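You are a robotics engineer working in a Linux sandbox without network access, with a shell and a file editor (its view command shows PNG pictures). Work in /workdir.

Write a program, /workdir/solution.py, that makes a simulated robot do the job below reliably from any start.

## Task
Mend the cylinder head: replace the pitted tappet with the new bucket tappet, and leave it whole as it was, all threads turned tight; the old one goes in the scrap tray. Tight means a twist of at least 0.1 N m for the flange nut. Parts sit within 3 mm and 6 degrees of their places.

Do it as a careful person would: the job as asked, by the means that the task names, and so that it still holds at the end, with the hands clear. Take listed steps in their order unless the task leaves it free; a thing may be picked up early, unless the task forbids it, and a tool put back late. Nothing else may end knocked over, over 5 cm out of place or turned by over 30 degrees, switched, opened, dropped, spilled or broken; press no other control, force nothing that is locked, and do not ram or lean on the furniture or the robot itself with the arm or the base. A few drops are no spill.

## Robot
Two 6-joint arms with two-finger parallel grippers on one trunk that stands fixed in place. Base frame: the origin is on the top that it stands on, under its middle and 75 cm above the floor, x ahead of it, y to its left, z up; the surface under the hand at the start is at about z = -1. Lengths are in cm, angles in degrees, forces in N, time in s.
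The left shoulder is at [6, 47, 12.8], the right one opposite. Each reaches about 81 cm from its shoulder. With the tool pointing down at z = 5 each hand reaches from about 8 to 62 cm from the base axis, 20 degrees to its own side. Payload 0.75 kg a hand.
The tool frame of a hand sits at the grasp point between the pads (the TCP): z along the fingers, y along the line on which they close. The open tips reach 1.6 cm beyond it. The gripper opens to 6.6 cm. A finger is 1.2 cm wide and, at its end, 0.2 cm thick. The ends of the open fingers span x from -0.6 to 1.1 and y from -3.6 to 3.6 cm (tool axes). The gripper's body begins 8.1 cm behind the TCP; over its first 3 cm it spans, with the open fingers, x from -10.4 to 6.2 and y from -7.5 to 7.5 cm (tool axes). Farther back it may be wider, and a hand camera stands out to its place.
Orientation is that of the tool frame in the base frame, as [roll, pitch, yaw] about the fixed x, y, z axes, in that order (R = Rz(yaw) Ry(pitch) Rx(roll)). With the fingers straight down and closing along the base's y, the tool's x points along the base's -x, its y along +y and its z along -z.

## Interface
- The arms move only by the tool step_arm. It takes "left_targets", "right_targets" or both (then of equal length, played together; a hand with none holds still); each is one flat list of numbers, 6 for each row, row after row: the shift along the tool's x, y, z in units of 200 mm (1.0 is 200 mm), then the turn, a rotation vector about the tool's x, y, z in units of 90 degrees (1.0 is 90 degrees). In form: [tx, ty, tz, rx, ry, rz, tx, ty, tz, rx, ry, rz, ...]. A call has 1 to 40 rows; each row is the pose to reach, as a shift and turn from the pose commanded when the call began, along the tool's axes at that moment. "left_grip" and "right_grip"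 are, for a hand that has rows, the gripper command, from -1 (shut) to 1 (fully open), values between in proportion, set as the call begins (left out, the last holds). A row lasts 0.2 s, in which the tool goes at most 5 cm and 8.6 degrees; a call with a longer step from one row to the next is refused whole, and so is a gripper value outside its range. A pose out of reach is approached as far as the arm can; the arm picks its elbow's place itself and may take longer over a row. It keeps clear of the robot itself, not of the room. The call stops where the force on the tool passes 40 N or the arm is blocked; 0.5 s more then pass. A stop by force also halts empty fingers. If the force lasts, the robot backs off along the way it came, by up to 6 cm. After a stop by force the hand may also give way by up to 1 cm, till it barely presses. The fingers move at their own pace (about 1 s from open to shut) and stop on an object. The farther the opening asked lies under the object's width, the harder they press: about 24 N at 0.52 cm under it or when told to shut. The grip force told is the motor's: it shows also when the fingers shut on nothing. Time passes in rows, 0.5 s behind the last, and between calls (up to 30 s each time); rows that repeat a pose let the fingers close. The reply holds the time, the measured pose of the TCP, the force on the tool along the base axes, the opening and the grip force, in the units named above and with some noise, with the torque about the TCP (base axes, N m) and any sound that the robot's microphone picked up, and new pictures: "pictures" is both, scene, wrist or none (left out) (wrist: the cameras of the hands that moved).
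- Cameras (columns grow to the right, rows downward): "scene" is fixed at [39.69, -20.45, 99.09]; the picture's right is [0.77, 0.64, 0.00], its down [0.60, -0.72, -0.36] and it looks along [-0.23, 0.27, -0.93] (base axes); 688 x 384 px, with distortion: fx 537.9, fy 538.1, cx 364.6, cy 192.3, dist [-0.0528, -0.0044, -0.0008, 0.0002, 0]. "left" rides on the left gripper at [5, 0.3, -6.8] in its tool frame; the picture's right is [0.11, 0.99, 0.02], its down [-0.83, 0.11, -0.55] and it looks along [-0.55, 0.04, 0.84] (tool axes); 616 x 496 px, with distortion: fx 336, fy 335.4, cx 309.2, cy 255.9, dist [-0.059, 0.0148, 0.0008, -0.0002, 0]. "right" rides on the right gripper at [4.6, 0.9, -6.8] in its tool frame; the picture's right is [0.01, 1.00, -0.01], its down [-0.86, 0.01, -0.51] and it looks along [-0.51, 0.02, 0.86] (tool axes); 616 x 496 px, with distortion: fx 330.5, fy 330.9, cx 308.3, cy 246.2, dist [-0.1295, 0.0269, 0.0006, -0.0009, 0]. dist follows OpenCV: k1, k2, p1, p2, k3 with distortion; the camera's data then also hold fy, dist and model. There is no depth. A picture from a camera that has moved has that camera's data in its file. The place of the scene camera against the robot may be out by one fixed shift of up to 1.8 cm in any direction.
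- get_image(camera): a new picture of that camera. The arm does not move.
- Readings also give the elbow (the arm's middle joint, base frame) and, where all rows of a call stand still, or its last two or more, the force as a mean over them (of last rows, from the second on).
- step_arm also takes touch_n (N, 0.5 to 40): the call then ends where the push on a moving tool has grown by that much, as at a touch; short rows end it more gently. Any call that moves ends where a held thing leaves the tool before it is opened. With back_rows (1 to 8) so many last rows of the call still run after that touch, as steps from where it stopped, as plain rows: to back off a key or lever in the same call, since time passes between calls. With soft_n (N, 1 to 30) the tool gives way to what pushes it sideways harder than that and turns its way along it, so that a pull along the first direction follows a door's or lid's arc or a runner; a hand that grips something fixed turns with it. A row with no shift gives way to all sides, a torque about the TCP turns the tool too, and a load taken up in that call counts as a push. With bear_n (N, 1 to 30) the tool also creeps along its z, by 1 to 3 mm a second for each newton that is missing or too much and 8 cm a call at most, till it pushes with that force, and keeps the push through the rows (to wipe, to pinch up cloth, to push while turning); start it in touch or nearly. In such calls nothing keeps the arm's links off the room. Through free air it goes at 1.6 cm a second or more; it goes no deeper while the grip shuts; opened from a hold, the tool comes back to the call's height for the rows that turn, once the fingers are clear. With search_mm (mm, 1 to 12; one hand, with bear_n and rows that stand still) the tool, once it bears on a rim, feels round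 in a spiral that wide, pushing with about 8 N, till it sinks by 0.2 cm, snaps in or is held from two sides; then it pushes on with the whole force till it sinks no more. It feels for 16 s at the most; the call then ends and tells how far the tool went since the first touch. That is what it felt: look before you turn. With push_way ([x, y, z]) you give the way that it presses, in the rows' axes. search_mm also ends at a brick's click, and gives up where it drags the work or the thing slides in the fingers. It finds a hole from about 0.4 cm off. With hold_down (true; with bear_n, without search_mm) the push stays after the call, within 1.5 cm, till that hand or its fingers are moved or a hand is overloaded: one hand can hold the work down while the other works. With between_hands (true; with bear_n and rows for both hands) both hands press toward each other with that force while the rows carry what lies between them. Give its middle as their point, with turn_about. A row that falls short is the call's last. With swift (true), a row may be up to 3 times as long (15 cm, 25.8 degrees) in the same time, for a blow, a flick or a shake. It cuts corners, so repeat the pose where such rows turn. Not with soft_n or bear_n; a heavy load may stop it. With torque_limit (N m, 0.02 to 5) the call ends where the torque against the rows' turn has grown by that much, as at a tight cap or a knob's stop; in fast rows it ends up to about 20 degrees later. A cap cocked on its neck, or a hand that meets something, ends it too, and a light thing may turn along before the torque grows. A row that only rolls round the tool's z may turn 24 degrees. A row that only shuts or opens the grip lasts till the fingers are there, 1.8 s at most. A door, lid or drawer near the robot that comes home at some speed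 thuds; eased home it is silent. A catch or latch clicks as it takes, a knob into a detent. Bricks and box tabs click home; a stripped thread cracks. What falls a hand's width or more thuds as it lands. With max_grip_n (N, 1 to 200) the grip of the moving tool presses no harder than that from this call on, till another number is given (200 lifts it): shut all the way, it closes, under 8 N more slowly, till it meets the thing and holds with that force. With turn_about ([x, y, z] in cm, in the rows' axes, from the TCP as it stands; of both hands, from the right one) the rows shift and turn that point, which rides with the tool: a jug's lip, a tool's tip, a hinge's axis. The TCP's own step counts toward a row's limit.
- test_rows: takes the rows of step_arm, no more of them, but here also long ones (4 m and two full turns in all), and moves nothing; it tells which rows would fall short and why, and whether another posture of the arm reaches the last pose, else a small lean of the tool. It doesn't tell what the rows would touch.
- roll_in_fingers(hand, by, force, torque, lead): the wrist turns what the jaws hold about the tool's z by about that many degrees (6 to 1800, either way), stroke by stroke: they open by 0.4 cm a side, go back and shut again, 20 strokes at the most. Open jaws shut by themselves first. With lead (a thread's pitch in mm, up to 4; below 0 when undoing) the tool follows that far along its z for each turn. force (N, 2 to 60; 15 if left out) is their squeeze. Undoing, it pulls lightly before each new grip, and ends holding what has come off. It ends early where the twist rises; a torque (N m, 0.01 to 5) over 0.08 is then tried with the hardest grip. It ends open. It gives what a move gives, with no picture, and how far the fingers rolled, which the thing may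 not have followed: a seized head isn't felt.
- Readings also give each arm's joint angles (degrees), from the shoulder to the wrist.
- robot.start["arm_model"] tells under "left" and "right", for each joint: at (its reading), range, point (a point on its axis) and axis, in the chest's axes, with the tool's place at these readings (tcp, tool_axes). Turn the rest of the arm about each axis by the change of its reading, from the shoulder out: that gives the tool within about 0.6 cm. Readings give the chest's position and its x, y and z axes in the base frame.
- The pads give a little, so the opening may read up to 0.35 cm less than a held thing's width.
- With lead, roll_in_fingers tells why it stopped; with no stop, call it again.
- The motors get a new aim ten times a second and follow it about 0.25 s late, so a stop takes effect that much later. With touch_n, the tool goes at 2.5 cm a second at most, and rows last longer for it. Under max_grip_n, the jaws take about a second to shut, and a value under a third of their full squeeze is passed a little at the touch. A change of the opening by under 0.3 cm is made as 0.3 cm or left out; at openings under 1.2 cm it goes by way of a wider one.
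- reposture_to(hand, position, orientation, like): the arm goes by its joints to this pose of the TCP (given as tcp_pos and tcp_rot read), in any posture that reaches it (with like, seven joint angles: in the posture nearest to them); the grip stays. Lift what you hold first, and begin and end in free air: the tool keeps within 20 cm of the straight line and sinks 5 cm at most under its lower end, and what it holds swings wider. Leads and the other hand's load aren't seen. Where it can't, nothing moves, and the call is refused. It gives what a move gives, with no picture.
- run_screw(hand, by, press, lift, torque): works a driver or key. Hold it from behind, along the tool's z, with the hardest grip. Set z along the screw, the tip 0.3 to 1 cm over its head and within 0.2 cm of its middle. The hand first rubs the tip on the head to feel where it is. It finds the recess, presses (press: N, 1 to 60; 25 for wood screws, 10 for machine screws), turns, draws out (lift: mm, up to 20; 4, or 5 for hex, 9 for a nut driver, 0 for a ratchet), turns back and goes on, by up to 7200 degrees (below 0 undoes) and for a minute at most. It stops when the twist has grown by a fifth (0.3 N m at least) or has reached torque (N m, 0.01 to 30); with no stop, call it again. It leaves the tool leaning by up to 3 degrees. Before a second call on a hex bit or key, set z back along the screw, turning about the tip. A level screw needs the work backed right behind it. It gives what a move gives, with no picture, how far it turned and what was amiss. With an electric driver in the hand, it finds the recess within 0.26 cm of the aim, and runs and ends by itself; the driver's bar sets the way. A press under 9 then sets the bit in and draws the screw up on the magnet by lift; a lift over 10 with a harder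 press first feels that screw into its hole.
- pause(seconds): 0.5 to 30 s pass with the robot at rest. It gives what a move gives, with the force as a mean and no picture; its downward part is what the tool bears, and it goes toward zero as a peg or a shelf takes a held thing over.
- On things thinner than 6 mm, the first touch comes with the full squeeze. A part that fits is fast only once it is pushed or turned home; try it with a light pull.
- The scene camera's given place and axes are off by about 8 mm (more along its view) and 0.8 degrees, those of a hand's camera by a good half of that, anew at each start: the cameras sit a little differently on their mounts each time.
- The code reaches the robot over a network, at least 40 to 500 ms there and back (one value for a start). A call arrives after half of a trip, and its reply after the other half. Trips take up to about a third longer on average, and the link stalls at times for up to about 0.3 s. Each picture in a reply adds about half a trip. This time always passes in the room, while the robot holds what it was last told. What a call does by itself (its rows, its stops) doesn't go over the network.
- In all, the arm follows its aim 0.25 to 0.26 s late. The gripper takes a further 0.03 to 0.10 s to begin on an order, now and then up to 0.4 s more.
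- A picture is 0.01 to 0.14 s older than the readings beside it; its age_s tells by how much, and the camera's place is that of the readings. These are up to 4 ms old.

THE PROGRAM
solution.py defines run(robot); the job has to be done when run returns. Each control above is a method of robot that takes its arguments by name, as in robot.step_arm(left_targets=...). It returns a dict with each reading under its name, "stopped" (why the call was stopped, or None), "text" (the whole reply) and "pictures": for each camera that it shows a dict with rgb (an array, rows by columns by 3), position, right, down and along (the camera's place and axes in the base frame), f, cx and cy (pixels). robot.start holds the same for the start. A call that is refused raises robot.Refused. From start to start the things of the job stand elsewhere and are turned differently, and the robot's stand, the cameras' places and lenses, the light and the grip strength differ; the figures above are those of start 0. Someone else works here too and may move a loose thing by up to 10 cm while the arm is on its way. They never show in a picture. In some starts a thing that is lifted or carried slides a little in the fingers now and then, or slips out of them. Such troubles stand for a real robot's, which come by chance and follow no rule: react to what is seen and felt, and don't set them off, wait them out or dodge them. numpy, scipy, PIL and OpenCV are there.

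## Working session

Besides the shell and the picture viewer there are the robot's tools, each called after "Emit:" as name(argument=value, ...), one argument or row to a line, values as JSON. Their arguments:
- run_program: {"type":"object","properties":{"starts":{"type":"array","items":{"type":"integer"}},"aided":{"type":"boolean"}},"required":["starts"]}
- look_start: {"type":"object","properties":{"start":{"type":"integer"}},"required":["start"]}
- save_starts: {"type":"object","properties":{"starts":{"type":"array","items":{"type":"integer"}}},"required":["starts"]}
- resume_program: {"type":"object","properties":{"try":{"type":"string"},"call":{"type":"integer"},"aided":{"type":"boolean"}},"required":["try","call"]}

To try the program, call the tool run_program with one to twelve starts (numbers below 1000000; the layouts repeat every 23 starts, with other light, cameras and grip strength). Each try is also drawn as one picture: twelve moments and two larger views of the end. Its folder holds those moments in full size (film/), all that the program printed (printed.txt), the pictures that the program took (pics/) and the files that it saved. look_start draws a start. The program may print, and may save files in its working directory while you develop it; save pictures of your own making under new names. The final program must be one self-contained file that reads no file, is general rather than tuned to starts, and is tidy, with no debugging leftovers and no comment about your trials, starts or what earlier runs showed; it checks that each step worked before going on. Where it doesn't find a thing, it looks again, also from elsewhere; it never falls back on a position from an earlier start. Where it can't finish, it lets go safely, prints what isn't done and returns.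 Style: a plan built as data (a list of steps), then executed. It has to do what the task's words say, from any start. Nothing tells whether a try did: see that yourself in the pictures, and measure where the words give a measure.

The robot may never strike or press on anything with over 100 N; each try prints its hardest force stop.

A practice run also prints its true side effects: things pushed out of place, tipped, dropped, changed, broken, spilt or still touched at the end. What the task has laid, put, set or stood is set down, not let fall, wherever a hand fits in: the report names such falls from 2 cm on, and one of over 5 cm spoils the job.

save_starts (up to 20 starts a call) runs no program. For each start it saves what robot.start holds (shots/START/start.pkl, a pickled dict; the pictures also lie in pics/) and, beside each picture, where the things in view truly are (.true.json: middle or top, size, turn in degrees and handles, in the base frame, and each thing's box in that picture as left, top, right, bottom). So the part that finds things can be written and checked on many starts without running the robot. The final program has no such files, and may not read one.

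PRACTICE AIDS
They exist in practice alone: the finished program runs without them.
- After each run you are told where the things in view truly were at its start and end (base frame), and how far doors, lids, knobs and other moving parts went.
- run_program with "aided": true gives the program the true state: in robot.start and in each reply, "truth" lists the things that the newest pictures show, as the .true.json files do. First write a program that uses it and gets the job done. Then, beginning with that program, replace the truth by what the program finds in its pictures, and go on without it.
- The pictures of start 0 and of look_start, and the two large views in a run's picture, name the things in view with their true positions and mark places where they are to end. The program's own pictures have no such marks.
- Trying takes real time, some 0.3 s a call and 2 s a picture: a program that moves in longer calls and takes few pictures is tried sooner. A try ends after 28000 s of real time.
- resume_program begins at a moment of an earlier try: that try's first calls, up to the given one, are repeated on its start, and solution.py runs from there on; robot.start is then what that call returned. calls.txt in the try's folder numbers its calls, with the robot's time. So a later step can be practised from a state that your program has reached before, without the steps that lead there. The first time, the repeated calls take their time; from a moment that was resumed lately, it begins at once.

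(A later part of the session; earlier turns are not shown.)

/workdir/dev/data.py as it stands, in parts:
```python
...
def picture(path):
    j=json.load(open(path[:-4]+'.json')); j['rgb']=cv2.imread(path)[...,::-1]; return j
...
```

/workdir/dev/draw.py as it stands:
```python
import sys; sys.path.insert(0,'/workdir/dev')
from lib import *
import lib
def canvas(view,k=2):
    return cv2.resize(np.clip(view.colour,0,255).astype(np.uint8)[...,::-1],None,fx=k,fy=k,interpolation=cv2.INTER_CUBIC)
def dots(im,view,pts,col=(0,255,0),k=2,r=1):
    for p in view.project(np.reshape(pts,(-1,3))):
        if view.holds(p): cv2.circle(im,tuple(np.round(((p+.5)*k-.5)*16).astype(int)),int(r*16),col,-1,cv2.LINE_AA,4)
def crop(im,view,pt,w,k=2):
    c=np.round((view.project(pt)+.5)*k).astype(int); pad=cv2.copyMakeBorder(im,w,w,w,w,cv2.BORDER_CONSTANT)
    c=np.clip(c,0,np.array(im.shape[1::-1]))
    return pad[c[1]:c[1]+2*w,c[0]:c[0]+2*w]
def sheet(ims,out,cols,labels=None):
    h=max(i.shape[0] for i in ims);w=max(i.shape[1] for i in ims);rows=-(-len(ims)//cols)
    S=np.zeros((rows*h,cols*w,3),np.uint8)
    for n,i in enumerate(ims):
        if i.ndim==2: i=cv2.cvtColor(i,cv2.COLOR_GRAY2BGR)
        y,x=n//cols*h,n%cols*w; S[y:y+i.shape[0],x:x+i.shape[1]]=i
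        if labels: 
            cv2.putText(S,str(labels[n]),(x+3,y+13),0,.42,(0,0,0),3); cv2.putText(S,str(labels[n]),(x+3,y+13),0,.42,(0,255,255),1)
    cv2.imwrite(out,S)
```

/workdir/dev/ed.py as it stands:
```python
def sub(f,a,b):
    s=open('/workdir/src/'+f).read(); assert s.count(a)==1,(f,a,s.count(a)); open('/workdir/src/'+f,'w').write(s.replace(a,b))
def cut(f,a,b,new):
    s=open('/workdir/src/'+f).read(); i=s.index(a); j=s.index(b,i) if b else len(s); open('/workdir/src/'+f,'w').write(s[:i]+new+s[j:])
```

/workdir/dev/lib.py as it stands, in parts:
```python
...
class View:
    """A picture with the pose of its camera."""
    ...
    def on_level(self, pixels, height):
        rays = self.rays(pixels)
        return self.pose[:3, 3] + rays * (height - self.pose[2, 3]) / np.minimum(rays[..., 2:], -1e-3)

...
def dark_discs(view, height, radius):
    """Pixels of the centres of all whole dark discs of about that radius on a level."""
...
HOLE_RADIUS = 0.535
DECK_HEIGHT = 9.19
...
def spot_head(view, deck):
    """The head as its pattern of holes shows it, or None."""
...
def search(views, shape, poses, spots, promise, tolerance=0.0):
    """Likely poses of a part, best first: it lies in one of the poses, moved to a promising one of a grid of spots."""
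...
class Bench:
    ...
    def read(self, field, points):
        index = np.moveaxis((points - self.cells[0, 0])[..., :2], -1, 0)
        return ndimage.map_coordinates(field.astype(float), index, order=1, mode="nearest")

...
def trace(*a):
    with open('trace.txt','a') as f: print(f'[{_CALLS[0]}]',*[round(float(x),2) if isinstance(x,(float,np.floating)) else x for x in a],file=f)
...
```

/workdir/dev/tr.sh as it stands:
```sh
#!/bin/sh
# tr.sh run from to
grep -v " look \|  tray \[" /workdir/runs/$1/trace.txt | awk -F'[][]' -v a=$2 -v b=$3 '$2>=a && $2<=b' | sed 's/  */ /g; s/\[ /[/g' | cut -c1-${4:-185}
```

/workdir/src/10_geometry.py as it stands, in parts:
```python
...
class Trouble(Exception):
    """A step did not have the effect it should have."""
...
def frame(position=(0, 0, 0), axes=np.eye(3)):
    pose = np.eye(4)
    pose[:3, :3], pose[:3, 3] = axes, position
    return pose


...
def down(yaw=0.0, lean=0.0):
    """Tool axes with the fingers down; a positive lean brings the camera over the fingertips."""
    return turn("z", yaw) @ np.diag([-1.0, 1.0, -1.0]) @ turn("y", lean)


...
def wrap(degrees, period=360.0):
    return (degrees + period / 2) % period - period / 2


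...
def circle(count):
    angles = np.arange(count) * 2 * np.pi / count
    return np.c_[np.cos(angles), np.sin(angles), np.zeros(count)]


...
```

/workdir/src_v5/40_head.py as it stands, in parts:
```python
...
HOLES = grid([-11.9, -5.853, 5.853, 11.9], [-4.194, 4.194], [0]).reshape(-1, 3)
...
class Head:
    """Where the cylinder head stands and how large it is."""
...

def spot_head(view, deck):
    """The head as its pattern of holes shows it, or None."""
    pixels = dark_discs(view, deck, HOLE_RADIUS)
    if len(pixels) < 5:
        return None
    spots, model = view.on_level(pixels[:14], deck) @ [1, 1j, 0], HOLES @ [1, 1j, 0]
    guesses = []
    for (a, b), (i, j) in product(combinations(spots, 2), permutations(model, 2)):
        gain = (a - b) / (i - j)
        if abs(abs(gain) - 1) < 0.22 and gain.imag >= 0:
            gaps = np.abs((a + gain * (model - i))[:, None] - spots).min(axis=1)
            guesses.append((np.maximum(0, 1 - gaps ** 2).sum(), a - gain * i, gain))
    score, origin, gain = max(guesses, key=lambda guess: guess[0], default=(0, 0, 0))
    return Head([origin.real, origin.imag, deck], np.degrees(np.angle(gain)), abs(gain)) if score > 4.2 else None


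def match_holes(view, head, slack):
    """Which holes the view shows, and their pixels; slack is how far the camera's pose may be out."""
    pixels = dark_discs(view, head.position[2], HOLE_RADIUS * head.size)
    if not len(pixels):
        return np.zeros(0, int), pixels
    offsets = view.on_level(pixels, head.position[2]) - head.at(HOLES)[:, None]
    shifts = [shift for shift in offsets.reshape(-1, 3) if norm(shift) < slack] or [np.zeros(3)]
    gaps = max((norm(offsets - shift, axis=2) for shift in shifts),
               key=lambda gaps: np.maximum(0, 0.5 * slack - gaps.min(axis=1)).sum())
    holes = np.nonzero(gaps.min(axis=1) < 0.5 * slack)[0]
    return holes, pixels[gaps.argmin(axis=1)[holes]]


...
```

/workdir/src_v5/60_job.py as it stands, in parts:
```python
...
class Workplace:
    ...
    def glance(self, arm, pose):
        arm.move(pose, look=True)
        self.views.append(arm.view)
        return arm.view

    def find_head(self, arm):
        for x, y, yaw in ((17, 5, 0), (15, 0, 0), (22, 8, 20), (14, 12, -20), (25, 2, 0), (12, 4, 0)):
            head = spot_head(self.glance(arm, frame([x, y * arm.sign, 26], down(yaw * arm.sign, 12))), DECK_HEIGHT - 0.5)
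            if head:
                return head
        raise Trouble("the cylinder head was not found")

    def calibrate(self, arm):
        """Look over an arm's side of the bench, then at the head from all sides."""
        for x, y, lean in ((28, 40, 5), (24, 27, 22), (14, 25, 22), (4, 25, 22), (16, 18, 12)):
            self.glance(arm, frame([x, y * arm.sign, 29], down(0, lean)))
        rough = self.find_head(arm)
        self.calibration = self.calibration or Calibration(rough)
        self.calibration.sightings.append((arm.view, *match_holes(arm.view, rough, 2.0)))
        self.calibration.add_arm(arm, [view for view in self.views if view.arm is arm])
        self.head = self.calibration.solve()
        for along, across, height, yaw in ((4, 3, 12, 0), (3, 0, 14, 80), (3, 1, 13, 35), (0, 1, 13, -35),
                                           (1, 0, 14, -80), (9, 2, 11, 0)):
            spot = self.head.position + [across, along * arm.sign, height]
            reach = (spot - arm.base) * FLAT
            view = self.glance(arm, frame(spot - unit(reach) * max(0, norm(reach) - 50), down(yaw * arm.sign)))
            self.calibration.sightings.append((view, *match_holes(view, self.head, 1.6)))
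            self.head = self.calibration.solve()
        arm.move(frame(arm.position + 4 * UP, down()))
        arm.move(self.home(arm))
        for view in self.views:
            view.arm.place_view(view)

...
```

```bash
cd /workdir; cat dev/data.py dev/final.py dev/build.sh dev/harness.py dev/ed.py; ls runs/034_start77 runs/034_start77/pics | head -40; df -h /workdir | tail -1
```

```text
from draw import *
import glob, json
def fixup(job):
    for v in job.views:
        if v.arm: v.covered=finger_mask(v,v.arm.eye)
    return job
def load(k):
    d=glob.glob(f'/workdir/runs/01[78]_start{k}')[0]
    job=fixup(load_state(d+'/state.pkl')); T={}
    for n,name,kw,r in pickle.load(open(d+'/log.pkl','rb')):
        for t in r.get('truth') or []:
            T[(t['name'],tuple(t.get('centre') or t.get('top')))]=t
    return job,list(T.values())
def picture(path):
    j=json.load(open(path[:-4]+'.json')); j['rgb']=cv2.imread(path)[...,::-1]; return j
def old_views():
    d='/workdir/runs/015_start0'; job=fixup(load_state(d+'/state_275.pkl'))
    L=[l for l in pickle.load(open(d+'/log.pkl','rb')) if l[2].get('pictures')]
    out={}
    for l,f in zip(L,sorted(glob.glob(d+'/pics/*.png'))):
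        side='left' if 'left' in f else 'right'; arm=job.arms[side=='left']
        arm.take(dict(l[3],pictures={side:picture(f)})); v=job.look(arm); v.truth=l[3]['truth']; out[int(f.split('/')[-1][:3])]=v
    return job,out
class Rec: pass
def run_views(d,calls=None):
    """job after survey, {call: view} with .truth,.load,.in_hand,.parts ; job.T maps truth to belief frame"""
    d='/workdir/runs/'+d; job=load_state(d+'/survey.pkl'); L=pickle.load(open(d+'/log.pkl','rb'))
    job.bench.__dict__.setdefault('tray',getattr(job,'tray',None)); job.__dict__.setdefault('stops',[]); lib._LOG[:]=L[:lib._CALLS[0]]; t,s=lib.trace,lib.save_state; lib.trace=lib.save_state=lambda *a:None; lib.trace_survey(job); lib.trace,lib.save_state=t,s
    job.T=lib._TRUE.get('T'); files=[f for f in sorted(glob.glob(d+'/pics/*.png'),key=lambda f:int(f.split('/')[-1].split('_')[0])) if not f.split('/')[-1].startswith('000')]
    F={l[0]:(f,l[3]) for l,f in zip([l for l in L if l[2].get('pictures')],files)}; out={}
    for c,side,pose,tool,op,eye,load,ih,parts in pickle.load(open(d+'/views.pkl','rb')):
        if calls is not None and not (calls(c,load,parts) if callable(calls) else c in calls): continue
        if c not in F: continue
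        v=View(picture(F[c][0])); v.arm=job.arms[side=='left']; v.pose,v.tool,v.opening=pose,tool,op; v.covered=finger_mask(v,eye)
        v.truth,v.load,v.in_hand,v.parts,v.reply=F[c][1].get('truth'),load,ih,parts,F[c][1]; out[c]=v
    return job,out
def pic_of(d,call):
    d='/workdir/runs/'+d; files=[f for f in sorted(glob.glob(d+'/pics/*.png'),key=lambda f:int(f.split('/')[-1].split('_')[0])) if not f.split('/')[-1].startswith('000')]
    C=[int(l.split()[0]) for l in open(d+'/raw.txt') if "'pictures'" in l]
    k=max(i for i,c in enumerate(C) if c<=call); return files[k],C[k]
def layout(k):
    lib.Job=Repair; job,T=load(k); job.parts={}; job.busy=None; job.stops=[]
    for v in job.views: v.head=None
    for a in job.arms: a.load=None; a.base=a.chain.points[1]; a.sign=np.sign(a.base[1])
    views=job.views; c,t=job.calibrate,lib.trace_survey
    job.calibrate=lambda arm:setattr(job,'views',views); lib.trace_survey=lambda j:None; job.survey(); lib.trace_survey=t
    return job,T
#!/usr/bin/env python3
"""clean build: src/*.py without trace lines -> final.py (and solution.py with 'go')"""
import glob,re,sys,py_compile,shutil
text=''.join(open(f).read() for f in sorted(glob.glob('/workdir/src/*.py')))
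lines=[l for l in text.split('\n') if not re.match(r'\s*trace(_\w+)?\(',l)]
out='\n'.join(lines).rstrip('\n')+'\n'
assert 'trace' not in out
open('/workdir/dev/final_out.py','w').write(out); py_compile.compile('/workdir/dev/final_out.py',doraise=True)
for i,l in enumerate(out.split('\n')):
    if len(l)>120: print('long',i+1,len(l),l.strip()[:60])
if 'go' in sys.argv: shutil.copy('/workdir/dev/final_out.py','/workdir/solution.py')
#!/bin/sh
cd /workdir; cat src/*.py dev/harness.py > dev/lib.py; cat dev/lib.py "$@" > solution.py; python3 -m py_compile solution.py

# ---- development harness
import pickle, os, time, sys, types, traceback
np.set_printoptions(precision=2, suppress=True, linewidth=200, legacy='1.25')
_CALLS=[0]; _LOG=[]
def trace(*a):
    with open('trace.txt','a') as f: print(f'[{_CALLS[0]}]',*[round(float(x),2) if isinstance(x,(float,np.floating)) else x for x in a],file=f)
class Counting:
    def __init__(s,robot): s.r=robot; s.start=robot.start; s.Refused=robot.Refused
    def __getattr__(s,name):
        f=getattr(s.r,name)
        def g(**k):
            try: r=f(**k)
            except s.r.Refused as e:
                trace('REFUSED',name,e); raise
            _CALLS[0]+=1
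            h=k.get('hand') or ('left' if 'left_targets' in k else 'right')
            _LOG.append((_CALLS[0],name,k,{a:b for a,b in r.items() if a!='pictures'}))
            with open('raw.txt','a') as o:
                print(_CALLS[0],name,h,{a:(round(b,2) if isinstance(b,float) else b) for a,b in k.items() if 'targets' not in a},r.get('clock'),*[r.get(f'{h}_{n}') for n in('tcp_pos','tcp_rot','contact_force','torque','opening','grasp_force')],r.get('stopped'),
                  [l for l in r['text'].split('\n') if not l.startswith(('left_','right_','clock','chest','left joints allow','right joints allow'))],file=o)
            return r
        return g
class _P(pickle.Pickler):
    def persistent_id(s,o):
        if isinstance(o,Counting): return 'robot'
        if isinstance(o,Kind): return 'g:'+[n for n in('NUT','CAP','TAPPET','SHAFT') if globals()[n] is o][0]
        if isinstance(o,types.FunctionType) and '<locals>' in o.__qualname__: return 'none'
        if isinstance(o,(type,types.FunctionType)) and globals().get(o.__name__) is o and o.__module__==View.__module__: return 'g:'+o.__name__
        if isinstance(o,np.ndarray) and o.dtype==np.float32 and o.size>100000 and o.ndim>=2 and o.min()>=0 and 20<o.max()<=255.1 and o.shape[2:] in((),(3,)): return ('im',cv2.imencode('.png',np.round(o).astype(np.uint8))[1].tobytes())
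class _U(pickle.Unpickler):
    robot=None
    def persistent_load(s,k):
        if isinstance(k,tuple): return cv2.imdecode(np.frombuffer(k[1],np.uint8),-1).astype(np.float32)
        return s.robot if k=='robot' else None if k=='none' else globals()[k[2:]]
def save_state(job,name=None):
    with open(name or f'state_{_CALLS[0]}.pkl','wb') as f: _P(f).dump((job,_CALLS[0]))
def load_state(path,robot=None):
    u=_U(open(path,'rb')); u.robot=robot; job,_CALLS[0]=u.load(); return job
def truth(reply,name,near=None):
    t=reply.get('truth') or []
    if isinstance(t,dict): t=t.get('things',[])
    t=[x for x in t if x['name']==name]
    if near is not None: t=sorted(t,key=lambda x:norm(np.array(x['centre'])-near))[:1]
    return [(x['centre'],x['yaw'],x.get('tilt')) for x in t]
def dump_log():
    pickle.dump(_LOG,open('log.pkl','wb'))

_VIEWS=[]; _JOB=[None]; _TRUE={}
_NAMES={'nut':'flange nut','cap':'cam bearing cap','aft':'camshaft','new':'bucket tappet','pit':'pitted tappet'}
def _tn(n): return _NAMES[n[:3] if 'tappet' in n else n[-3:]]
def trace_job(job): _JOB[0]=job
def trace_view(v):
    a=v.arm; _VIEWS.append((_CALLS[0],a.side,v.pose,v.tool,v.opening,a.eye,a.load and a.load.name,a.in_hand,{n:(p.pose,p.state) for n,p in _JOB[0].parts.items()}))
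def trace_survey(job):
    T={}
    for l in _LOG:
        for t in l[3].get('truth') or []:
            if 'centre' in t: T[t['name'],tuple(t['centre'])]=t
    h=job.head; trace('head',h.position,h.yaw,h.size,'tray',job.bench.tray)
    taps=np.array([t['centre'] for t in T.values() if 'tappet' in t['name'] and t['centre'][2]>5])
    if len(taps):
        caps=np.array([t['centre'] for t in T.values() if 'cap' in t['name']]); nuts=np.array([t['centre'] for t in T.values() if 'nut' in t['name']])
        P=np.r_[taps,caps,nuts]; L=h.local(P); M=np.array([[x,0] for x in SEATS+BEARINGS]+[[b,y] for b in BEARINGS for y in(-STUD_SPAN,STUD_SPAN)])
        m=M[norm(L[:,None,:2]-M,axis=2).argmin(1)]@[1,1j]; g,o=np.polyfit(m,P[:,:2]@[1,1j],1)
        z=np.mean([taps[:,2].mean()-(TAPPET_TOP-1.265)*h.size,caps[:,2].mean()-(CAP_TOP-.865)*h.size])
        _TRUE['T']=frame(h.position,h.axes)@inv(frame([o.real,o.imag,z],turn('z',np.degrees(np.angle(g)))))
        trace('true shaft yaw',[t['yaw'] for t in T.values() if t['name']=='camshaft'],'true size',abs(g))
    save_state(job,'survey.pkl')
def trace_part(tag,job,view,part,pose,*more):
    h=job.head; c=carry(pose,np.array([-1.585,0,.17])*part.size if part.kind is SHAFT else -part.height/2*UP); out=[]
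    if h.covers(c) and part.home is not None: out=['home',h.axes.T@(pose-part.home)[:3,3]]
    else: out=['at',c]
    out+=['tilt',round(between(pose[:3,2],UP),1)]
    if 'T' in _TRUE:
        t=truth(view.arm.reply,_tn(part.name),carry(inv(_TRUE['T']),c))
        if t:
            e=view.tool[:3,:3].T@(c-carry(_TRUE['T'],t[0][0])); dy=wrap(yaw_of(pose)-t[0][1]-yaw_of(_TRUE['T'])-30*(part.kind is NUT),60 if part.kind is NUT else 360)
            out+=['ERR',e,round(dy) if part.kind is not TAPPET else '','ttilt',t[0][2]]
    trace(tag,part.name,*out,*more)
_run=run
def run(robot):
    robot=Counting(robot)
    try: _run(robot)
    except Exception: trace('CRASH',traceback.format_exc()); print(traceback.format_exc()[-300:])
    finally:
        dump_log(); pickle.dump(_VIEWS,open('views.pkl','wb')); trace('END cpu',time.process_time())
def sub(f,a,b):
    s=open('/workdir/src/'+f).read(); assert s.count(a)==1,(f,a,s.count(a)); open('/workdir/src/'+f,'w').write(s.replace(a,b))
def cut(f,a,b,new):
    s=open('/workdir/src/'+f).read(); i=s.index(a); j=s.index(b,i) if b else len(s); open('/workdir/src/'+f,'w').write(s[:i]+new+s[j:])
runs/034_start77:
calls.txt
film
film.png
log.pkl
pics
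printed.txt
raw.txt
solution.py
trace.txt
views.pkl

runs/034_start77/pics:
000_left.json
000_left.png
000_right.json
000_right.png
000_scene.json
000_scene.png
001_right.json
001_right.png
002_right.json
002_right.png
004_right.json
004_right.png
005_right.json
005_right.png
006_right.json
006_right.png
008_right.json
008_right.png
009_right.json
009_right.png
010_right.json
010_right.png
012_right.json
012_right.png
013_right.json
013_right.png
015_right.json
/dev/vda        252G   12G   70G  15% /
```

```bash
cd /workdir/dev; cat > fh.py <<'E'
from data import *
import sys
def pics(d):
    return [f for f in sorted(glob.glob(d+'/pics/*.png'),key=lambda f:int(f.split('/')[-1].split('_')[0])) if not f.split('/')[-1].startswith('000')]
for d in sorted(glob.glob('/workdir/runs/0[23][1-6]_start*')):
    if not os.path.exists(d+'/log.pkl') or not any(k in d for k in sys.argv[1:]): continue
    F=pics(d); out=[]
    for side in ('right','left'):
        G=[f for f in F if side in f][:17]
        row=[]
        for f in G[:11]:
            v=View(picture(f)); n=len(dark_discs(v,DECK_HEIGHT-.5,HOLE_RADIUS)); h=spot_head(v,DECK_HEIGHT-.5)
            row.append(f"{n}{'*%.2f'%h.size if h else ''}")
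            if h and len(row)>5: break
        out.append(side+' '+' '.join(row[:5])+' | '+' '.join(row[5:]))
    print(d.split('/')[-1],'   '.join(out),flush=True)
E
python3 fh.py 034 026 025
```

```text
025_start23 right 0 5*0.88 4 2 7*0.91 | 6*0.92   left 0 0 1 1 2 | 3 3 0 3 0 6*0.98
025_start24 right 0 2 3 2 5*1.00 | 5*1.00   left 0 0 1 0 2 | 4 5*1.01
025_start25 right 0 7*0.86 4 0 6*0.89 | 5*0.90   left 0 2 2 0 5*0.93 | 7*0.93
025_start26 right 0 2 4 1 7*1.07 | 6*1.02   left 0 4 2 1 2 | 5*1.00
025_start27 right 0 4 3 0 6*0.98 | 3 5*1.02   left 0 2 2 1 3 | 5*1.03
025_start28 right 0 5*0.89 4 0 6*0.93 | 4 5*0.97   left 0 1 1 0 0 | 2 5*1.01
025_start29 right 0 5*0.88 5*0.88 1 7*0.89 | 5*0.90   left 0 0 2 0 3 | 4 6*0.89
025_start30 right 0 3 2 0 5*0.93 | 5*0.94   left 0 1 2 0 4 | 6*0.89
025_start31 right 0 2 2 1 5*1.03 | 6*1.03   left 0 0 1 0 4 | 4 5*1.09
025_start32 right 0 4 3 1 4 | 5*0.97   left 0 4 2 0 5*0.97 | 6*0.94
025_start33 right 0 4 4 1 7*0.96 | 5*0.97   left 0 0 1 0 3 | 5*0.99
025_start34 right 0 5*0.89 4 3 6*0.92 | 5*0.96   left 0 4 2 0 3 | 7*0.94
026_start32 right 0 4 4 1 4 | 5*0.97   left 0 4 2 0 5*0.97 | 6*0.94
026_start35 right 0 2 2 0 4 | 5*1.05   left 0 2 4 2 5*0.99 | 7*1.00
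026_start36 right 0 4 3 3 6*0.93 | 5*0.94   left 0 0 2 1 3 | 5*0.91
026_start37 right 0 4 4 0 7*1.00 | 4 5*1.00   left 0 0 1 0 4 | 5*0.97
026_start38 right 1 5*1.00 4 2 7*1.00 | 5*0.99   left 0 0 1 0 4 | 4 7*1.00
026_start39 right 1 5*0.99 4 1 6*1.00 | 4 5*1.03   left 0 2 1 0 3 | 5*1.02
026_start40 right 0 2 3 2 6*1.03 | 5*0.97   left 0 0 2 1 4 | 5*0.92
026_start41 right 0 2 4 2 5*0.97 | 4 5*1.00   left 0 3 2 0 3 | 7*0.96
026_start42 right 0 5*0.89 2 0 5*0.90 | 4 5*0.92   left 0 4 3 1 6*0.89 | 5*0.93
026_start43 right 0 4 4 1 6*1.05 | 4 5*1.05   left 0 1 3 1 4 | 6*1.05
026_start44 right 0 4 3 0 5*0.93 | 7*0.92   left 0 4 4 2 7*0.98 | 7*1.00
026_start45 right 0 4 5*0.87 3 8*0.89 | 6*0.91   left 0 0 1 0 3 | 5*0.98
034_start69 right 0 2 3 2 6*0.95 | 5*0.95   left 0 1 4 2 4 | 8*0.99
034_start70 right 0 5*1.01 3 0 7*1.01 | 6*1.02   left 0 1 1 0 3 | 4 7*1.06
034_start71 right 0 5*0.90 4 0 7*0.91 | 4 5*0.95   left 0 2 2 0 4 | 7*0.95
034_start72 right 0 2 2 1 5*1.03 | 6*0.99   left 0 2 3 0 4 | 5*1.00
034_start73 right 0 6*1.00 5*1.01 0 7*1.02 | 4 5*1.07   left 0 2 2 0 3 | 6*1.03
034_start74 right 0 5*0.89 4 0 7*0.93 | 4 5*0.97   left 0 2 2 0 4 | 6*0.98
034_start75 right 0 4 4 2 5*0.93 | 5*0.93   left 0 1 1 0 4 | 5*0.90
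034_start76 right 0 4 2 1 4 | 7*0.93   left 0 2 4 0 6*0.89 | 8*0.92
034_start77 right 0 2 3 3 5*1.05 | 4 4 4 4 4 4   left  | 
034_start78 right 0 4 3 1 5*0.96 | 6*0.96   left 0 2 2 0 3 | 7*0.99
034_start79 right 0 2 4 1 6*0.95 | 5*0.96   left 0 1 2 1 4 | 5*0.97
034_start80 right 0 4 3 3 6*0.88 | 5*0.91   left 0 2 2 0 2 | 6*0.92
```

```bash
cd /workdir/dev; python3 - <<'E'
from ed import *
cut('40_head.py','def spot_head(view, deck):','def match_holes','''def spot_head(views, deck):
    """The head as the last view shows its holes, or None; a hole that only the other views show counts half."""
    found = [view.on_level(pixels[:14], deck) @ [1, 1j, 0] if len(pixels) else []
             for view in views for pixels in [dark_discs(view, deck, HOLE_RADIUS)]]
    spots, pooled, model = found[-1], np.concatenate(found), HOLES @ [1, 1j, 0]
    if len(spots) < 4:
        return None
    guesses = []
    for (a, b), (i, j) in product(combinations(spots, 2), permutations(model, 2)):
        gain = (a - b) / (i - j)
        if abs(abs(gain) - 1) < 0.22 and gain.imag >= 0:
            own, other = (np.abs((a + gain * (model - i))[:, None] - seen).min(axis=1) for seen in (spots, pooled))
            guesses.append((np.maximum(1 - own ** 2, 0.5 - (other / 3.5) ** 2).clip(0).sum(), a - gain * i, gain))
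    score, origin, gain = max(guesses, key=lambda guess: guess[0], default=(0, 0, 0))
    return Head([origin.real, origin.imag, deck], np.degrees(np.angle(gain)), abs(gain)) if score > 4.4 else None


''')
cut('60_job.py','    def find_head(self, arm):','    def calibrate','''    def find_head(self, arm):
        spots = (17, 5, 0), (15, 0, 0), (22, 8, 20), (14, 12, -20), (25, 2, 0), (12, 4, 0), (17, 6, 50), (17, 6, -50)
        for height, (x, y, yaw) in product((26, 29), spots):
            self.glance(arm, frame([x, y * arm.sign, height], down(yaw * arm.sign, 12)))
            head = spot_head([view for view in self.views if view.arm is arm], DECK_HEIGHT - 0.5)
            if head:
                return head
        raise Trouble("the cylinder head was not found")

''')
E
cd ..; sh dev/build.sh; cd dev; cat > fh.py <<'E'
from data import *
import sys,re
def pics(d):
    return [f for f in sorted(glob.glob(d+'/pics/*.png'),key=lambda f:int(f.split('/')[-1].split('_')[0])) if not f.split('/')[-1].startswith('000')]
for d in sorted(glob.glob('/workdir/runs/0[23][0-9]_start*')):
    if not os.path.exists(d+'/log.pkl') or not any(k+'_' in d for k in sys.argv[1:]): continue
    F=pics(d); out=[]
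    m=re.search(r'head \[(.*?)\] (\S+)',open(d+'/trace.txt').read()); P,Y=(np.array(m[1].split(),float),float(m[2])) if m else (np.zeros(3),0)
    for side in ('right','left'):
        V=[View(picture(f)) for f in [f for f in F if side in f][:11]]
        for k in range(5,len(V)):
            h=spot_head(V[:k+1],DECK_HEIGHT-.5)
            if h: out.append(f'{side} try{k-5} n={len(match_holes(V[k],h,2.0)[0])} off {(h.position-P)[:2]} {wrap(h.yaw-Y,180):.0f} s{h.size:.2f}'); break
        else: out.append(side+' NONE')
    print(d.split('/')[-1],'   '.join(out),flush=True)
E
python3 fh.py 034 026 025 028 022
```

```text
022_start1 right try0 n=5 off [-0.05 -0.61] -1 s1.05   left try0 n=5 off [ 0.68 -1.58] 4 s1.06
022_start12 right try0 n=5 off [-1.43  0.79] 3 s1.06   left try0 n=6 off [-0.47  1.42] -2 s1.00
022_start13 right try0 n=5 off [ 0.22 -0.08] 2 s0.96   left try1 n=5 off [0.95 1.33] 3 s0.90
022_start14 right try0 n=4 off [1.58 0.03] 3 s1.01   left try0 n=7 off [ 0.   -2.19] -1 s1.10
022_start15 right try0 n=5 off [-0.22  0.28] -2 s1.00   left try0 n=6 off [-0.89 -0.12] -3 s1.02
022_start16 right try1 n=5 off [ 0.8  -1.19] -1 s1.01   left try0 n=5 off [-0.29 -0.36] -4 s1.00
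022_start17 right try0 n=7 off [-1.1   2.47] 0 s0.98   left try0 n=6 off [1.39 0.85] 3 s0.93
022_start18 right try0 n=6 off [ 0.78 -1.52] -0 s0.97   left try0 n=5 off [-0.26 -0.76] -3 s1.04
022_start19 right try1 n=5 off [0.12 0.05] 4 s0.92   left try0 n=5 off [-0.16  1.78] 2 s0.91
022_start20 right try0 n=5 off [ 0.13 -0.72] -1 s1.04   left try1 n=6 off [-1.86 -1.52] -4 s1.09
022_start21 right try0 n=5 off [-0.93  0.57] -0 s0.96   left try0 n=7 off [-1.15  1.53] 2 s0.95
022_start22 right try0 n=7 off [ 1.48 -0.32] -3 s0.89   left try0 n=5 off [ 0.2  -1.31] -1 s0.94
025_start23 right try0 n=6 off [0.29 0.26] -2 s0.91   left try5 n=6 off [-2.11 -0.2 ] 0 s0.98
025_start24 right try0 n=5 off [0.63 0.13] -1 s1.00   left try1 n=5 off [ 0.89 -1.52] 4 s1.01
025_start25 right try0 n=5 off [ 0.73 -1.4 ] 1 s0.91   left try0 n=7 off [-0.76  1.06] -3 s0.93
025_start26 right try0 n=6 off [-0.96  1.93] 3 s1.02   left try0 n=5 off [1.82 1.11] 3 s1.00
025_start27 right try1 n=5 off [ 0.76 -1.88] 0 s1.02   left try0 n=5 off [-0.31 -1.49] -1 s1.03
025_start28 right try0 n=4 off [ 1.76 -1.49] 4 s0.94   left try1 n=5 off [-0.38  0.62] 1 s1.01
025_start29 right try0 n=5 off [ 0.66 -0.57] 1 s0.90   left try1 n=6 off [0.02 1.03] -4 s0.89
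025_start30 right try0 n=5 off [0.95 0.68] -1 s0.93   left try0 n=6 off [0.84 2.32] 1 s0.89
025_start31 right try0 n=6 off [ 0.02 -1.4 ] -5 s1.03   left try1 n=5 off [-1.33 -2.71] 1 s1.09
025_start32 right try0 n=5 off [1.   1.26] 0 s0.97   left try0 n=6 off [ 1.86 -0.78] -0 s0.94
025_start33 right try0 n=5 off [ 0.43 -1.67] 2 s0.97   left try0 n=5 off [-0.88 -0.4 ] 0 s0.99
025_start34 right try0 n=5 off [ 1.13 -1.23] 1 s0.96   left try0 n=7 off [0.63 0.09] -2 s0.94
026_start32 right try0 n=5 off [0.96 1.27] 0 s0.97   left try0 n=6 off [ 1.81 -0.81] -0 s0.94
026_start35 right try0 n=5 off [-0.9   0.96] 3 s1.05   left try0 n=7 off [0.06 1.78] -2 s1.00
026_start36 right try0 n=5 off [ 0.57 -0.06] 2 s0.94   left try0 n=5 off [0.89 1.97] 2 s0.91
026_start37 right try0 n=4 off [1.57 0.13] 3 s1.00   left try0 n=5 off [ 0.67 -0.75] 0 s0.97
026_start38 right try0 n=5 off [-0.5  -0.05] -2 s1.00   left try0 n=4 off [-1.56  1.1 ] -3 s1.01
026_start39 right try0 n=4 off [ 0.57 -1.12] -1 s1.02   left try0 n=5 off [ 0.15 -1.12] -3 s1.02
026_start40 right try0 n=5 off [-1.35  2.7 ] 1 s0.99   left try0 n=5 off [1.52 1.26] 3 s0.92
026_start41 right try0 n=4 off [ 0.26 -1.94] -0 s0.99   left try0 n=7 off [ 0.09 -0.07] -2 s0.96
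026_start42 right try0 n=4 off [ 0.76 -0.48] 5 s0.91   left try0 n=5 off [-0.57  1.68] 2 s0.93
026_start43 right try0 n=4 off [-0.13 -0.99] -1 s1.04   left try0 n=6 off [-1.24 -1.4 ] -3 s1.05
026_start44 right try0 n=7 off [-0.09  0.13] -0 s0.92   left try0 n=7 off [-2.12  0.76] 2 s1.00
026_start45 right try0 n=6 off [1.87 0.03] -3 s0.90   left try0 n=5 off [-0.09 -1.61] -2 s0.98
028_start58 right try0 n=5 off [-1.1   0.67] 2 s1.05   left try0 n=6 off [0.38 0.88] -2 s1.02
028_start60 right try0 n=6 off [1.87 0.39] 3 s0.98   left try1 n=5 off [ 0.47 -1.57] -0 s1.02
028_start61 right try0 n=5 off [-0.84 -0.18] -1 s1.00   left try0 n=5 off [-0.76  0.35] -3 s1.00
028_start62 right try0 n=5 off [ 0.81 -1.18] -1 s0.98   left try0 n=5 off [-0.21 -1.1 ] -3 s1.02
028_start63 right try0 n=7 off [-1.45  2.33] 1 s0.98   left try0 n=7 off [0.93 0.67] 2 s0.96
028_start64 right try0 n=6 off [ 0.7  -2.03] -1 s1.00   left try0 n=7 off [ 0.65 -0.12] -3 s0.96
028_start65 right try0 n=5 off [ 0.12 -0.29] 5 s0.91   left try0 n=6 off [-0.53  2.03] 2 s0.93
028_start66 right try0 n=4 off [-0.97 -0.55] -0 s1.05   left try0 n=5 off [-1.23 -0.97] -3 s1.04
028_start67 right try0 n=6 off [-0.91  1.15] 0 s0.94   left try0 n=6 off [-2.3   0.44] 2 s1.02
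028_start68 right try0 n=5 off [ 1.54 -0.12] -3 s0.92   left try1 n=7 off [-0.13 -1.01] -1 s0.96
034_start69 right try0 n=5 off [ 0.09 -0.05] -1 s0.95   left try0 n=8 off [-1.6   0.36] 1 s0.99
034_start70 right try0 n=6 off [ 0.71 -0.59] -1 s1.02   left try1 n=7 off [ 0.7 -1.7] 4 s1.06
034_start71 right try0 n=4 off [ 0.65 -2.29] 1 s0.94   left try0 n=7 off [-0.99  0.92] -2 s0.95
034_start72 right try0 n=6 off [0.07 2.29] 2 s0.99   left try0 n=5 off [2.31 0.75] 3 s1.00
034_start73 right try0 n=4 off [ 1.07 -1.57] -0 s1.05   left try0 n=6 off [-0.53 -1.67] -1 s1.03
034_start74 right try0 n=4 off [ 2.46 -0.75] 4 s0.94   left try0 n=6 off [0.52 0.33] 1 s0.98
034_start75 right try0 n=5 off [ 0.09 -0.74] 1 s0.93   left try0 n=5 off [0.33 0.92] -4 s0.90
034_start76 right try0 n=7 off [0.85 0.73] -1 s0.93   left try0 n=8 off [1.1 2.1] 2 s0.92
034_start77 right try0 n=4 off [14.76 -4.37] 81 s1.06   left NONE
034_start78 right try0 n=6 off [1.21 1.82] -0 s0.96   left try0 n=7 off [ 1.33 -0.64] -0 s0.99
034_start79 right try0 n=5 off [ 1.08 -1.98] 2 s0.96   left try0 n=5 off [-0.28 -0.31] 1 s0.97
034_start80 right try0 n=5 off [ 1.13 -1.27] 0 s0.91   left try0 n=6 off [ 0.24 -0.12] -2 s0.92
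```

```bash
cd /workdir/dev; cat > fh2.py <<'E'
from data import *
import sys,re
def pics(d):
    return [f for f in sorted(glob.glob(d+'/pics/*.png'),key=lambda f:int(f.split('/')[-1].split('_')[0])) if not f.split('/')[-1].startswith('000')]
d='/workdir/runs/'+sys.argv[1]; side=sys.argv[2]
F=[f for f in pics(d) if side in f][5:11]; ims=[]
for f in F:
    v=View(picture(f)); im=cv2.imread(f)
    for p in dark_discs(v,DECK_HEIGHT-.5,HOLE_RADIUS): cv2.circle(im,tuple(int(x) for x in p),14,(0,255,0),1)
    ims.append(im)
cv2.imwrite('/workdir/view/a.png',np.vstack([np.hstack(ims[:3]),np.hstack(ims[3:])]))
E
python3 fh2.py 025_start23 left
```

```text
(no output)
```

View /workdir/view/a.png

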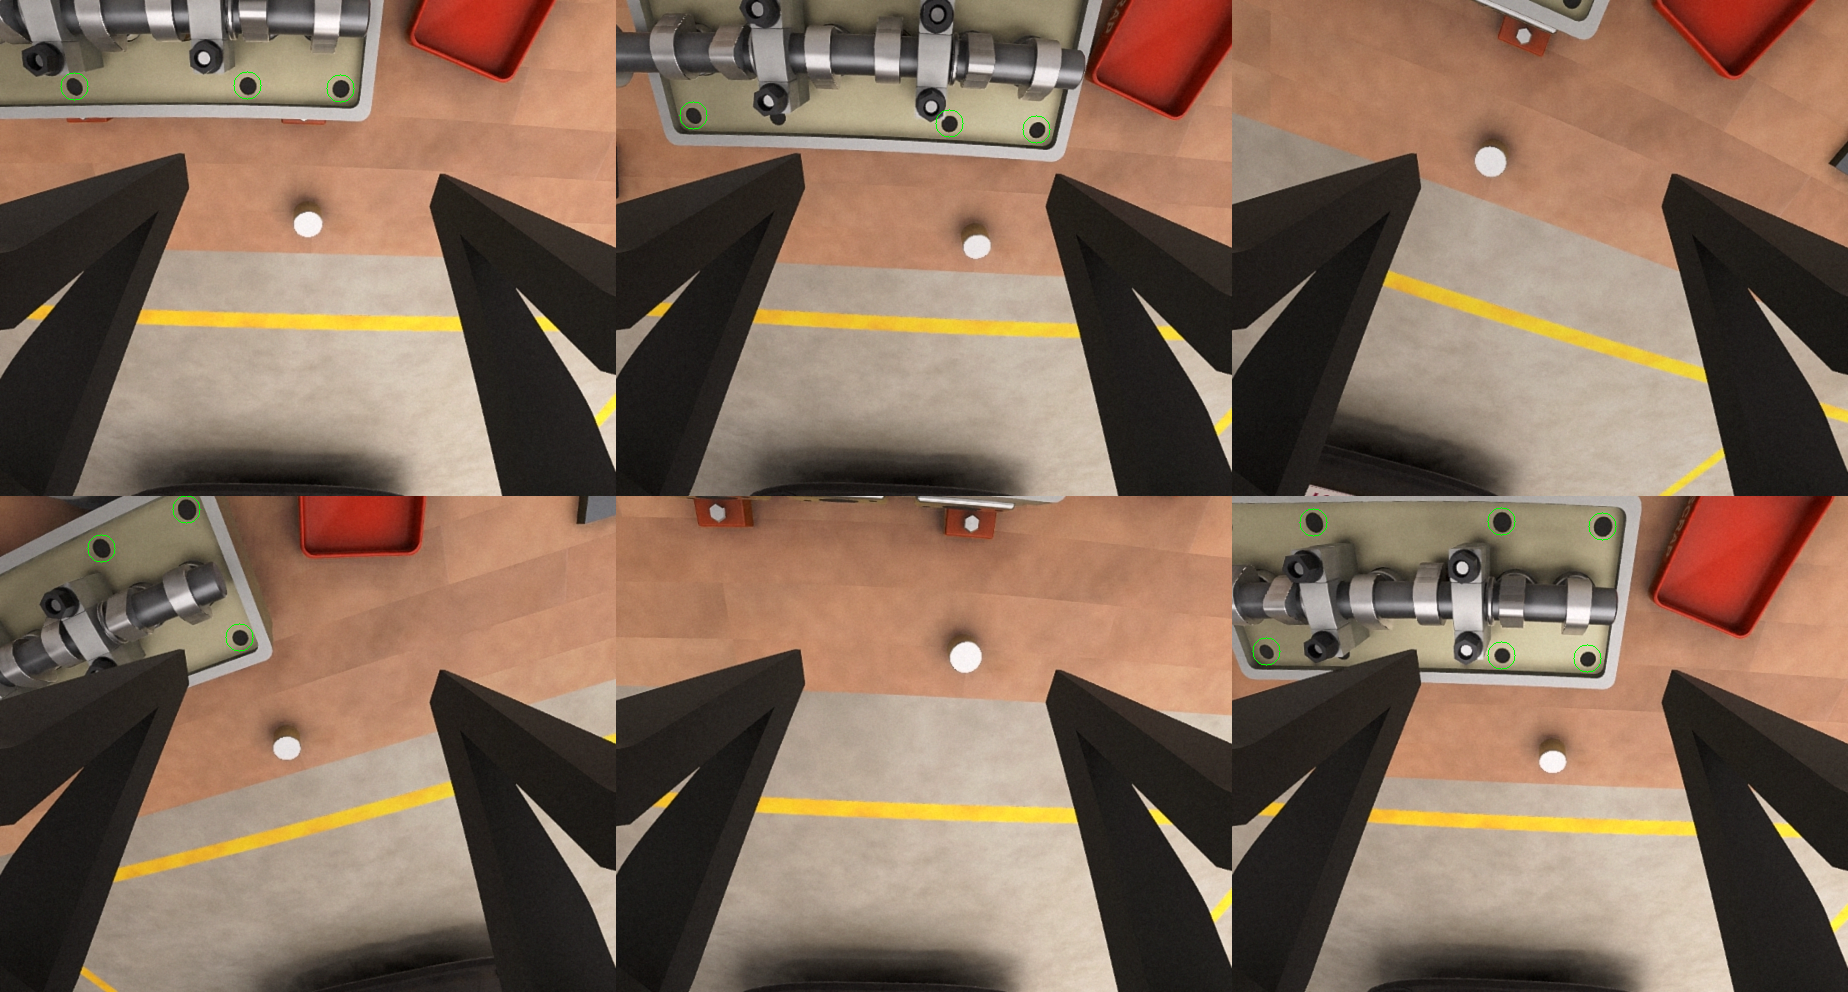

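```bash
cd /workdir/dev; python3 - <<'E'
from ed import *
sub('60_job.py','''        for height, (x, y, yaw) in product((26, 29), spots):
            self.glance(arm, frame([x, y * arm.sign, height], down(yaw * arm.sign, 12)))
''','''        for (height, lean), (x, y, yaw) in product(((26, 12), (29, 0)), spots):
            self.glance(arm, frame([x, y * arm.sign, height], down(yaw * arm.sign, lean)))
''')
sub('60_job.py','(17, 5, 0), (15, 0, 0), (22, 8, 20), (14, 12, -20), (25, 2, 0), (12, 4, 0), (17, 6, 50), (17, 6, -50)','(17, 5, 0), (15, 0, 0), (12, 4, 0), (22, 8, 20), (14, 12, -20), (25, 2, 0), (17, 6, 50), (17, 6, -50)')
E
cd ..
grep -n "TROUBLE" runs/034_start7[14]/trace.txt; sh dev/tr.sh 034_start71 308 330 200
```

```text
runs/034_start71/trace.txt:190:[323] TROUBLE the fingers came off the third nut
runs/034_start71/trace.txt:329:[476] TROUBLE the new tappet has turned in the fingers
runs/034_start74/trace.txt:348:[441] TROUBLE the first nut is no longer where it was
runs/034_start74/trace.txt:436:[572] TROUBLE the third nut slipped out of the fingers
runs/034_start74/trace.txt:572:[755] TROUBLE the fourth nut still turns
runs/034_start74/trace.txt:582:[767] TROUBLE the fourth nut still turns
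[308] lift test 0.45 0.15 0.66 -13.9
[312] stroke False [0.15 0.16 -0.15] rise 0.7 turned 118.61 open 1.12 T -0.07 
[313] lift test 0.45 -0.0 0.7 -10.5
[314] lift test 0.9 0.28 0.7 -22.5
[318] stroke False [-0.02 0.02 0.06] rise 0.74 turned 118.66 open 1.1 T -0.05 
[319] lift test 0.45 0.09 0.74 -11.6
[320] lift test 0.9 0.86 0.74 -1.4
[323] TROUBLE the fingers came off the third nut
[323] STEP take the third nut off and lay it aside
[324] gauge third nut home [-0.01 0.02 0.69] tilt 0.4 ERR [0.02 0.1 0.08] 0 ttilt 0 score 0.72
```

```bash
cd /workdir; sh dev/tr.sh 034_start74 655 800 170 | grep -v "  look" | cut -c1-170 | tail -90
```

```text
[655] press [-0.04 0.03 -0.52] [-0.5 4.5 15.6] None
[657] lift test 0.45 0.0 0.73 -7.8
[658] lift test 0.9 -0.01 0.73 -19.1
[663] stroke False [-0.07 -0.01 -0.06] rise 0.64 turned -119.42 open 1.17 T 0.03 
[665] stroke False [-0.03 -0.03 0.11] rise 0.6 turned -120.19 open 1.17 T 0.1 
[668] stroke False [0.01 -0.06 -0.05] rise 0.56 turned -118.43 open 1.2 T 0.04 
[670] stroke False [-0. -0.11 -0.05] rise 0.52 turned -120.24 open 1.2 T -0.01 
[672] stroke False [-0.06 -0.02 -0.01] rise 0.48 turned -120.05 open 1.17 T 0.04 
[674] stroke False [-0.05 -0.03 0.01] rise 0.43 turned -119.96 open 1.17 T 0.05 
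[676] stroke False [-0.07 -0.01 0.03] rise 0.39 turned -119.76 open 1.17 T 0.0 
[678] stroke False [-0.04 -0.04 -0.03] rise 0.35 turned -120.28 open 1.17 T 0.04 
[680] stroke False [-0.06 -0.01 -0.01] rise 0.31 turned -119.79 open 1.17 T 0.02 
[682] stroke False [-0.05 -0.01 0.01] rise 0.27 turned -120.08 open 1.17 T 0.1 
[684] stroke False [-0.04 -0.01 0.02] rise 0.23 turned -120.39 open 1.17 T 0.1 
[686] stroke False [-0.06 -0.01 0.02] rise 0.18 turned -119.3 open 1.17 T 0.0 
[688] stroke False [-0.03 -0.02 0.06] rise 0.14 turned -120.3 open 1.17 T 0.06 
[692] stroke True [0.11 -0.12 0.04] rise 0.12 turned -59.72 open 1.2 T 0.11 
[694] stroke True [0.12 -0.13 0.15] rise 0.1 turned -60.21 open 1.2 T 0.14 
[696] stroke True [0.12 -0.13 0.16] rise 0.08 turned -59.82 open 1.2 T 0.14 
[699] stroke True [0.04 0.01 -0.02] rise 0.06 turned -30.75 open 1.23 T 0.04 and): the torque grew by the amount
[702] gauge fourth nut home [-0.05 -0.04 -0.09] tilt 0.3 ERR [-0. 0.12 0.06] 1 ttilt 0 score 0.79
[702] STEP turn the first nut tight
[702] route right [24. -36. 28.] 0.0 cost 0.0 top 28.0 17
[703] route left [13.21 0.38 18.24] 63.34 cost 0.0 top 28.12 21
[704] gauge first nut home [-0.02 0.01 -0.07] tilt 0.4 ERR [-0.05 -0.03 0.05] 1 ttilt 0 score 0.75
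[710] stroke True [-0.02 0.01 -0.02] rise -0.02 turned -12.76 open 1.2 T -0.04 nd): the torque grew by the amount 
[711] wring 40.04 0.23 1.2 [0.7 -7. 3.1]
[712] wring 38.84 0.24 1.2 [2. -6.6 2.7]
[713] wring 37.14 0.25 1.23 [-1.7 11.6 -0.3]
[714] wring 35.74 0.27 1.23 [-2.1 11.4 -0.9]
[717] gauge first nut home [-0.01 0.02 -0.1 ] tilt 0.4 ERR [-0.07 -0.02 0.07] 2 ttilt 0 score 0.7
[717] STEP turn the second nut tight
[717] route left [17.45 0.63 18.24] 63.34 cost 0.0 top 19.2 9
[718] gauge second nut home [-0.01 0.03 -0.09] tilt 0.3 ERR [0.02 -0.02 0.06] 1 ttilt 0 score 0.69
[723] stroke True [-0.08 -0.02 -0.16] rise -0.02 turned -6.82 open 1.2 T -0.07 nd): the torque grew by the amount 
[724] wring 37.97 0.16 1.2 [1.4 -2.7 1.3]
[725] wring 36.37 0.25 1.2 [0.5 -3.6 0.3]
[726] wring 35.07 0.28 1.23 [0.5 -3.7 0.9]
[729] gauge second nut home [-0. 0.03 -0.08] tilt 0.4 ERR [0.01 -0.03 0.05] 1 ttilt 0 score 0.72
[729] STEP turn the third nut tight
[729] route left [24. 36. 28.] 0.0 cost 0.0 top 28.0 20
[730] route right [13.71 -8.13 18.24] 63.34 cost 0.0 top 28.14 17
[731] gauge third nut home [-0.04 -0.05 -0.13] tilt 0.6 ERR [-0.03 0.03 0.1 ] 0 ttilt 0 score 0.74
[736] stroke True [-0.04 0.14 -0.05] rise -0.02 turned -5.18 open 1.23 T -0.03 and): the torque grew by the amount
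[737] wring 37.37 0.23 1.2 [0.5 0.6 -0.1]
[738] wring 35.66 0.2 1.23 [2.1 6.6 4.7]
[739] wring 34.47 0.24 1.23 [0.3 3. -0.2]
[740] wring 32.77 0.3 1.26 [0.8 3.4 1.9]
[743] gauge third nut home [-0.03 -0.02 -0.15] tilt 0.1 ERR [-0.02 0.02 0.12] 0 ttilt 0 score 0.74
[743] STEP turn the fourth nut tight
[744] gauge fourth nut home [-0.03 -0.05 -0.05] tilt 0.3 ERR [-0.04 0.1 0.02] 1 ttilt 0 score 0.77
[748] stroke True [0.23 0.08 -0.07] rise -0.02 turned -59.82 open 1.2 T 0.05 
[751] stroke True [-0.17 0.13 0.11] rise -0.04 turned -3.7 open 1.23 T 0.05 and): the torque grew by the amount
[752] wring 92.77 0.27 1.2 [-1.1 -5.3 0. ]
[755] gauge fourth nut home [-0.01 -0.06 0.02] tilt 0.5 ERR [-0.07 0.07 -0.05] 1 ttilt 0 score 0.74
[755] TROUBLE the fourth nut still turns
[755] STEP turn the fourth nut tight
[756] gauge fourth nut home [-0.03 -0.06 0.01] tilt 0.2 ERR [-0.03 0.1 -0.03] 0 ttilt 0 score 0.74
[761] stroke True [0.12 -0.02 -0.02] rise -0.02 turned -59.21 open 1.2 T 0.07 
[763] stroke True [-0.15 0.08 0.08] rise -0.04 turned -4.65 open 1.23 T 0.01 and): the torque grew by the amount
[764] wring 90.79 0.29 1.23 [-0.2 -5.5 -0.6]
[767] gauge fourth nut home [-0.02 -0.05 0.01] tilt 0.3 ERR [-0.07 0.08 -0.03] 0 ttilt 0 score 0.75
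[767] TROUBLE the fourth nut still turns
[767] STEP turn the fourth nut tight
[768] gauge fourth nut home [-0.03 -0.06 -0. ] tilt 0.3 ERR [-0.03 0.11 -0.02] 0 ttilt 0 score 0.77
[772] stroke True [-0.16 0. -0.09] rise -0.02 turned -3.46 open 1.23 T 0.02 and): the torque grew by the amount
[773] wring 91.26 0.29 1.23 [0.8 -0.3 -0.3]
[776] gauge fourth nut home [-0.02 -0.06 0.02] tilt 0.4 ERR [-0.07 0.08 -0.04] 0 ttilt 0 score 0.73
[776] STEP take the hands clear
[776] route right [24. -36. 28.] 0.0 cost 0.0 top 28.0 20
[777] END cpu 98.28
```

```bash
cd /workdir; python3 dev/final.py; cat > dev/unused.py <<'E'
import ast,sys,re
src=open('/workdir/dev/final_out.py').read(); t=ast.parse(src)
for f in ast.walk(t):
    if isinstance(f,ast.FunctionDef):
        st={n.id for n in ast.walk(f) if isinstance(n,ast.Name) and isinstance(n.ctx,ast.Store)}|{a.arg for a in f.args.args}
        ld={n.id for n in ast.walk(f) if isinstance(n,ast.Name) and isinstance(n.ctx,ast.Load)}
        u=st-ld-{'_','self'}
        if u: print('local',f.name,u)
names=[n.name for n in ast.walk(t) if isinstance(n,(ast.FunctionDef,ast.ClassDef))]+[x.id for n in t.body if isinstance(n,ast.Assign) for g in n.targets for x in ast.walk(g) if isinstance(x,ast.Name)]+[a.asname or a.name for n in t.body if isinstance(n,(ast.Import,ast.ImportFrom)) for a in n.names]
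for n in names:
    if len(re.findall(r'\b'+n+r'\b',src))<2: print('global',n)
st={n.attr for n in ast.walk(t) if isinstance(n,ast.Attribute) and isinstance(n.ctx,ast.Store)}; ld={n.attr for n in ast.walk(t) if isinstance(n,ast.Attribute) and isinstance(n.ctx,ast.Load)}
print('attrs',st-ld)
E
python3 dev/unused.py
```

```text
long 518 123 @ frame([radius - pull * np.sin(np.pi * part), 0, level], ro
long 883 121 SHAFT = Kind(shaft_shape, (13.8, 0, 2, 2.05), 1.6, 180, 2.12
long 962 124 return inv(self.pose) @ [frame(self.position, axes) @ frame(
long 1040 121 self.occupied = ndimage.binary_dilation(ndimage.binary_erosi
long 1049 122 return np.vstack([view.sample(view.project(points[self.shown
long 1072 122 return ((tints.real > 0.45) & (np.abs(tints - 0.68) < 0.8 * 
long 1100 122 free = self.shown(ends, view) & (view.sample(view.project(en
long 1128 131 level = np.where(self.head.covers(points), self.head.positio
long 1155 126 rod_distance(points, [0, 0, 10], [-17, 0, 55], 3.3), points[
long 1277 126 return arm.chain.strain(poses) + near ** 2 + barred, 0.4 * u
long 1346 123 """A view of a point from about that far, from above or slan
long 1352 128 extra = 0.3 * (1 - rays[:, 2]) + 2.0 * self.head.hides(point
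long 1482 131 evidence = sum(len(part.shape.seen(pose, view)[0]) * (value 
long 1490 122 """Look for a lost part in its place if it fell near that, t
long 1502 125 any(self.recognise(part, spot) for spot in self.candidates([
long 1661 121 + sum(0.0025 * norm(places[:, :2, 3] - near[:2], axis=1) for
long 1732 123 return (between(arm.in_hand[2, :3], -UP) < kind.lean + 9 and
long 1962 128 any(self.recognise(new, spot) for spot in self.candidates(se
local travel {'cost'}
local candidates {'score'}
global run
global __str__
attrs {'limits'}
```

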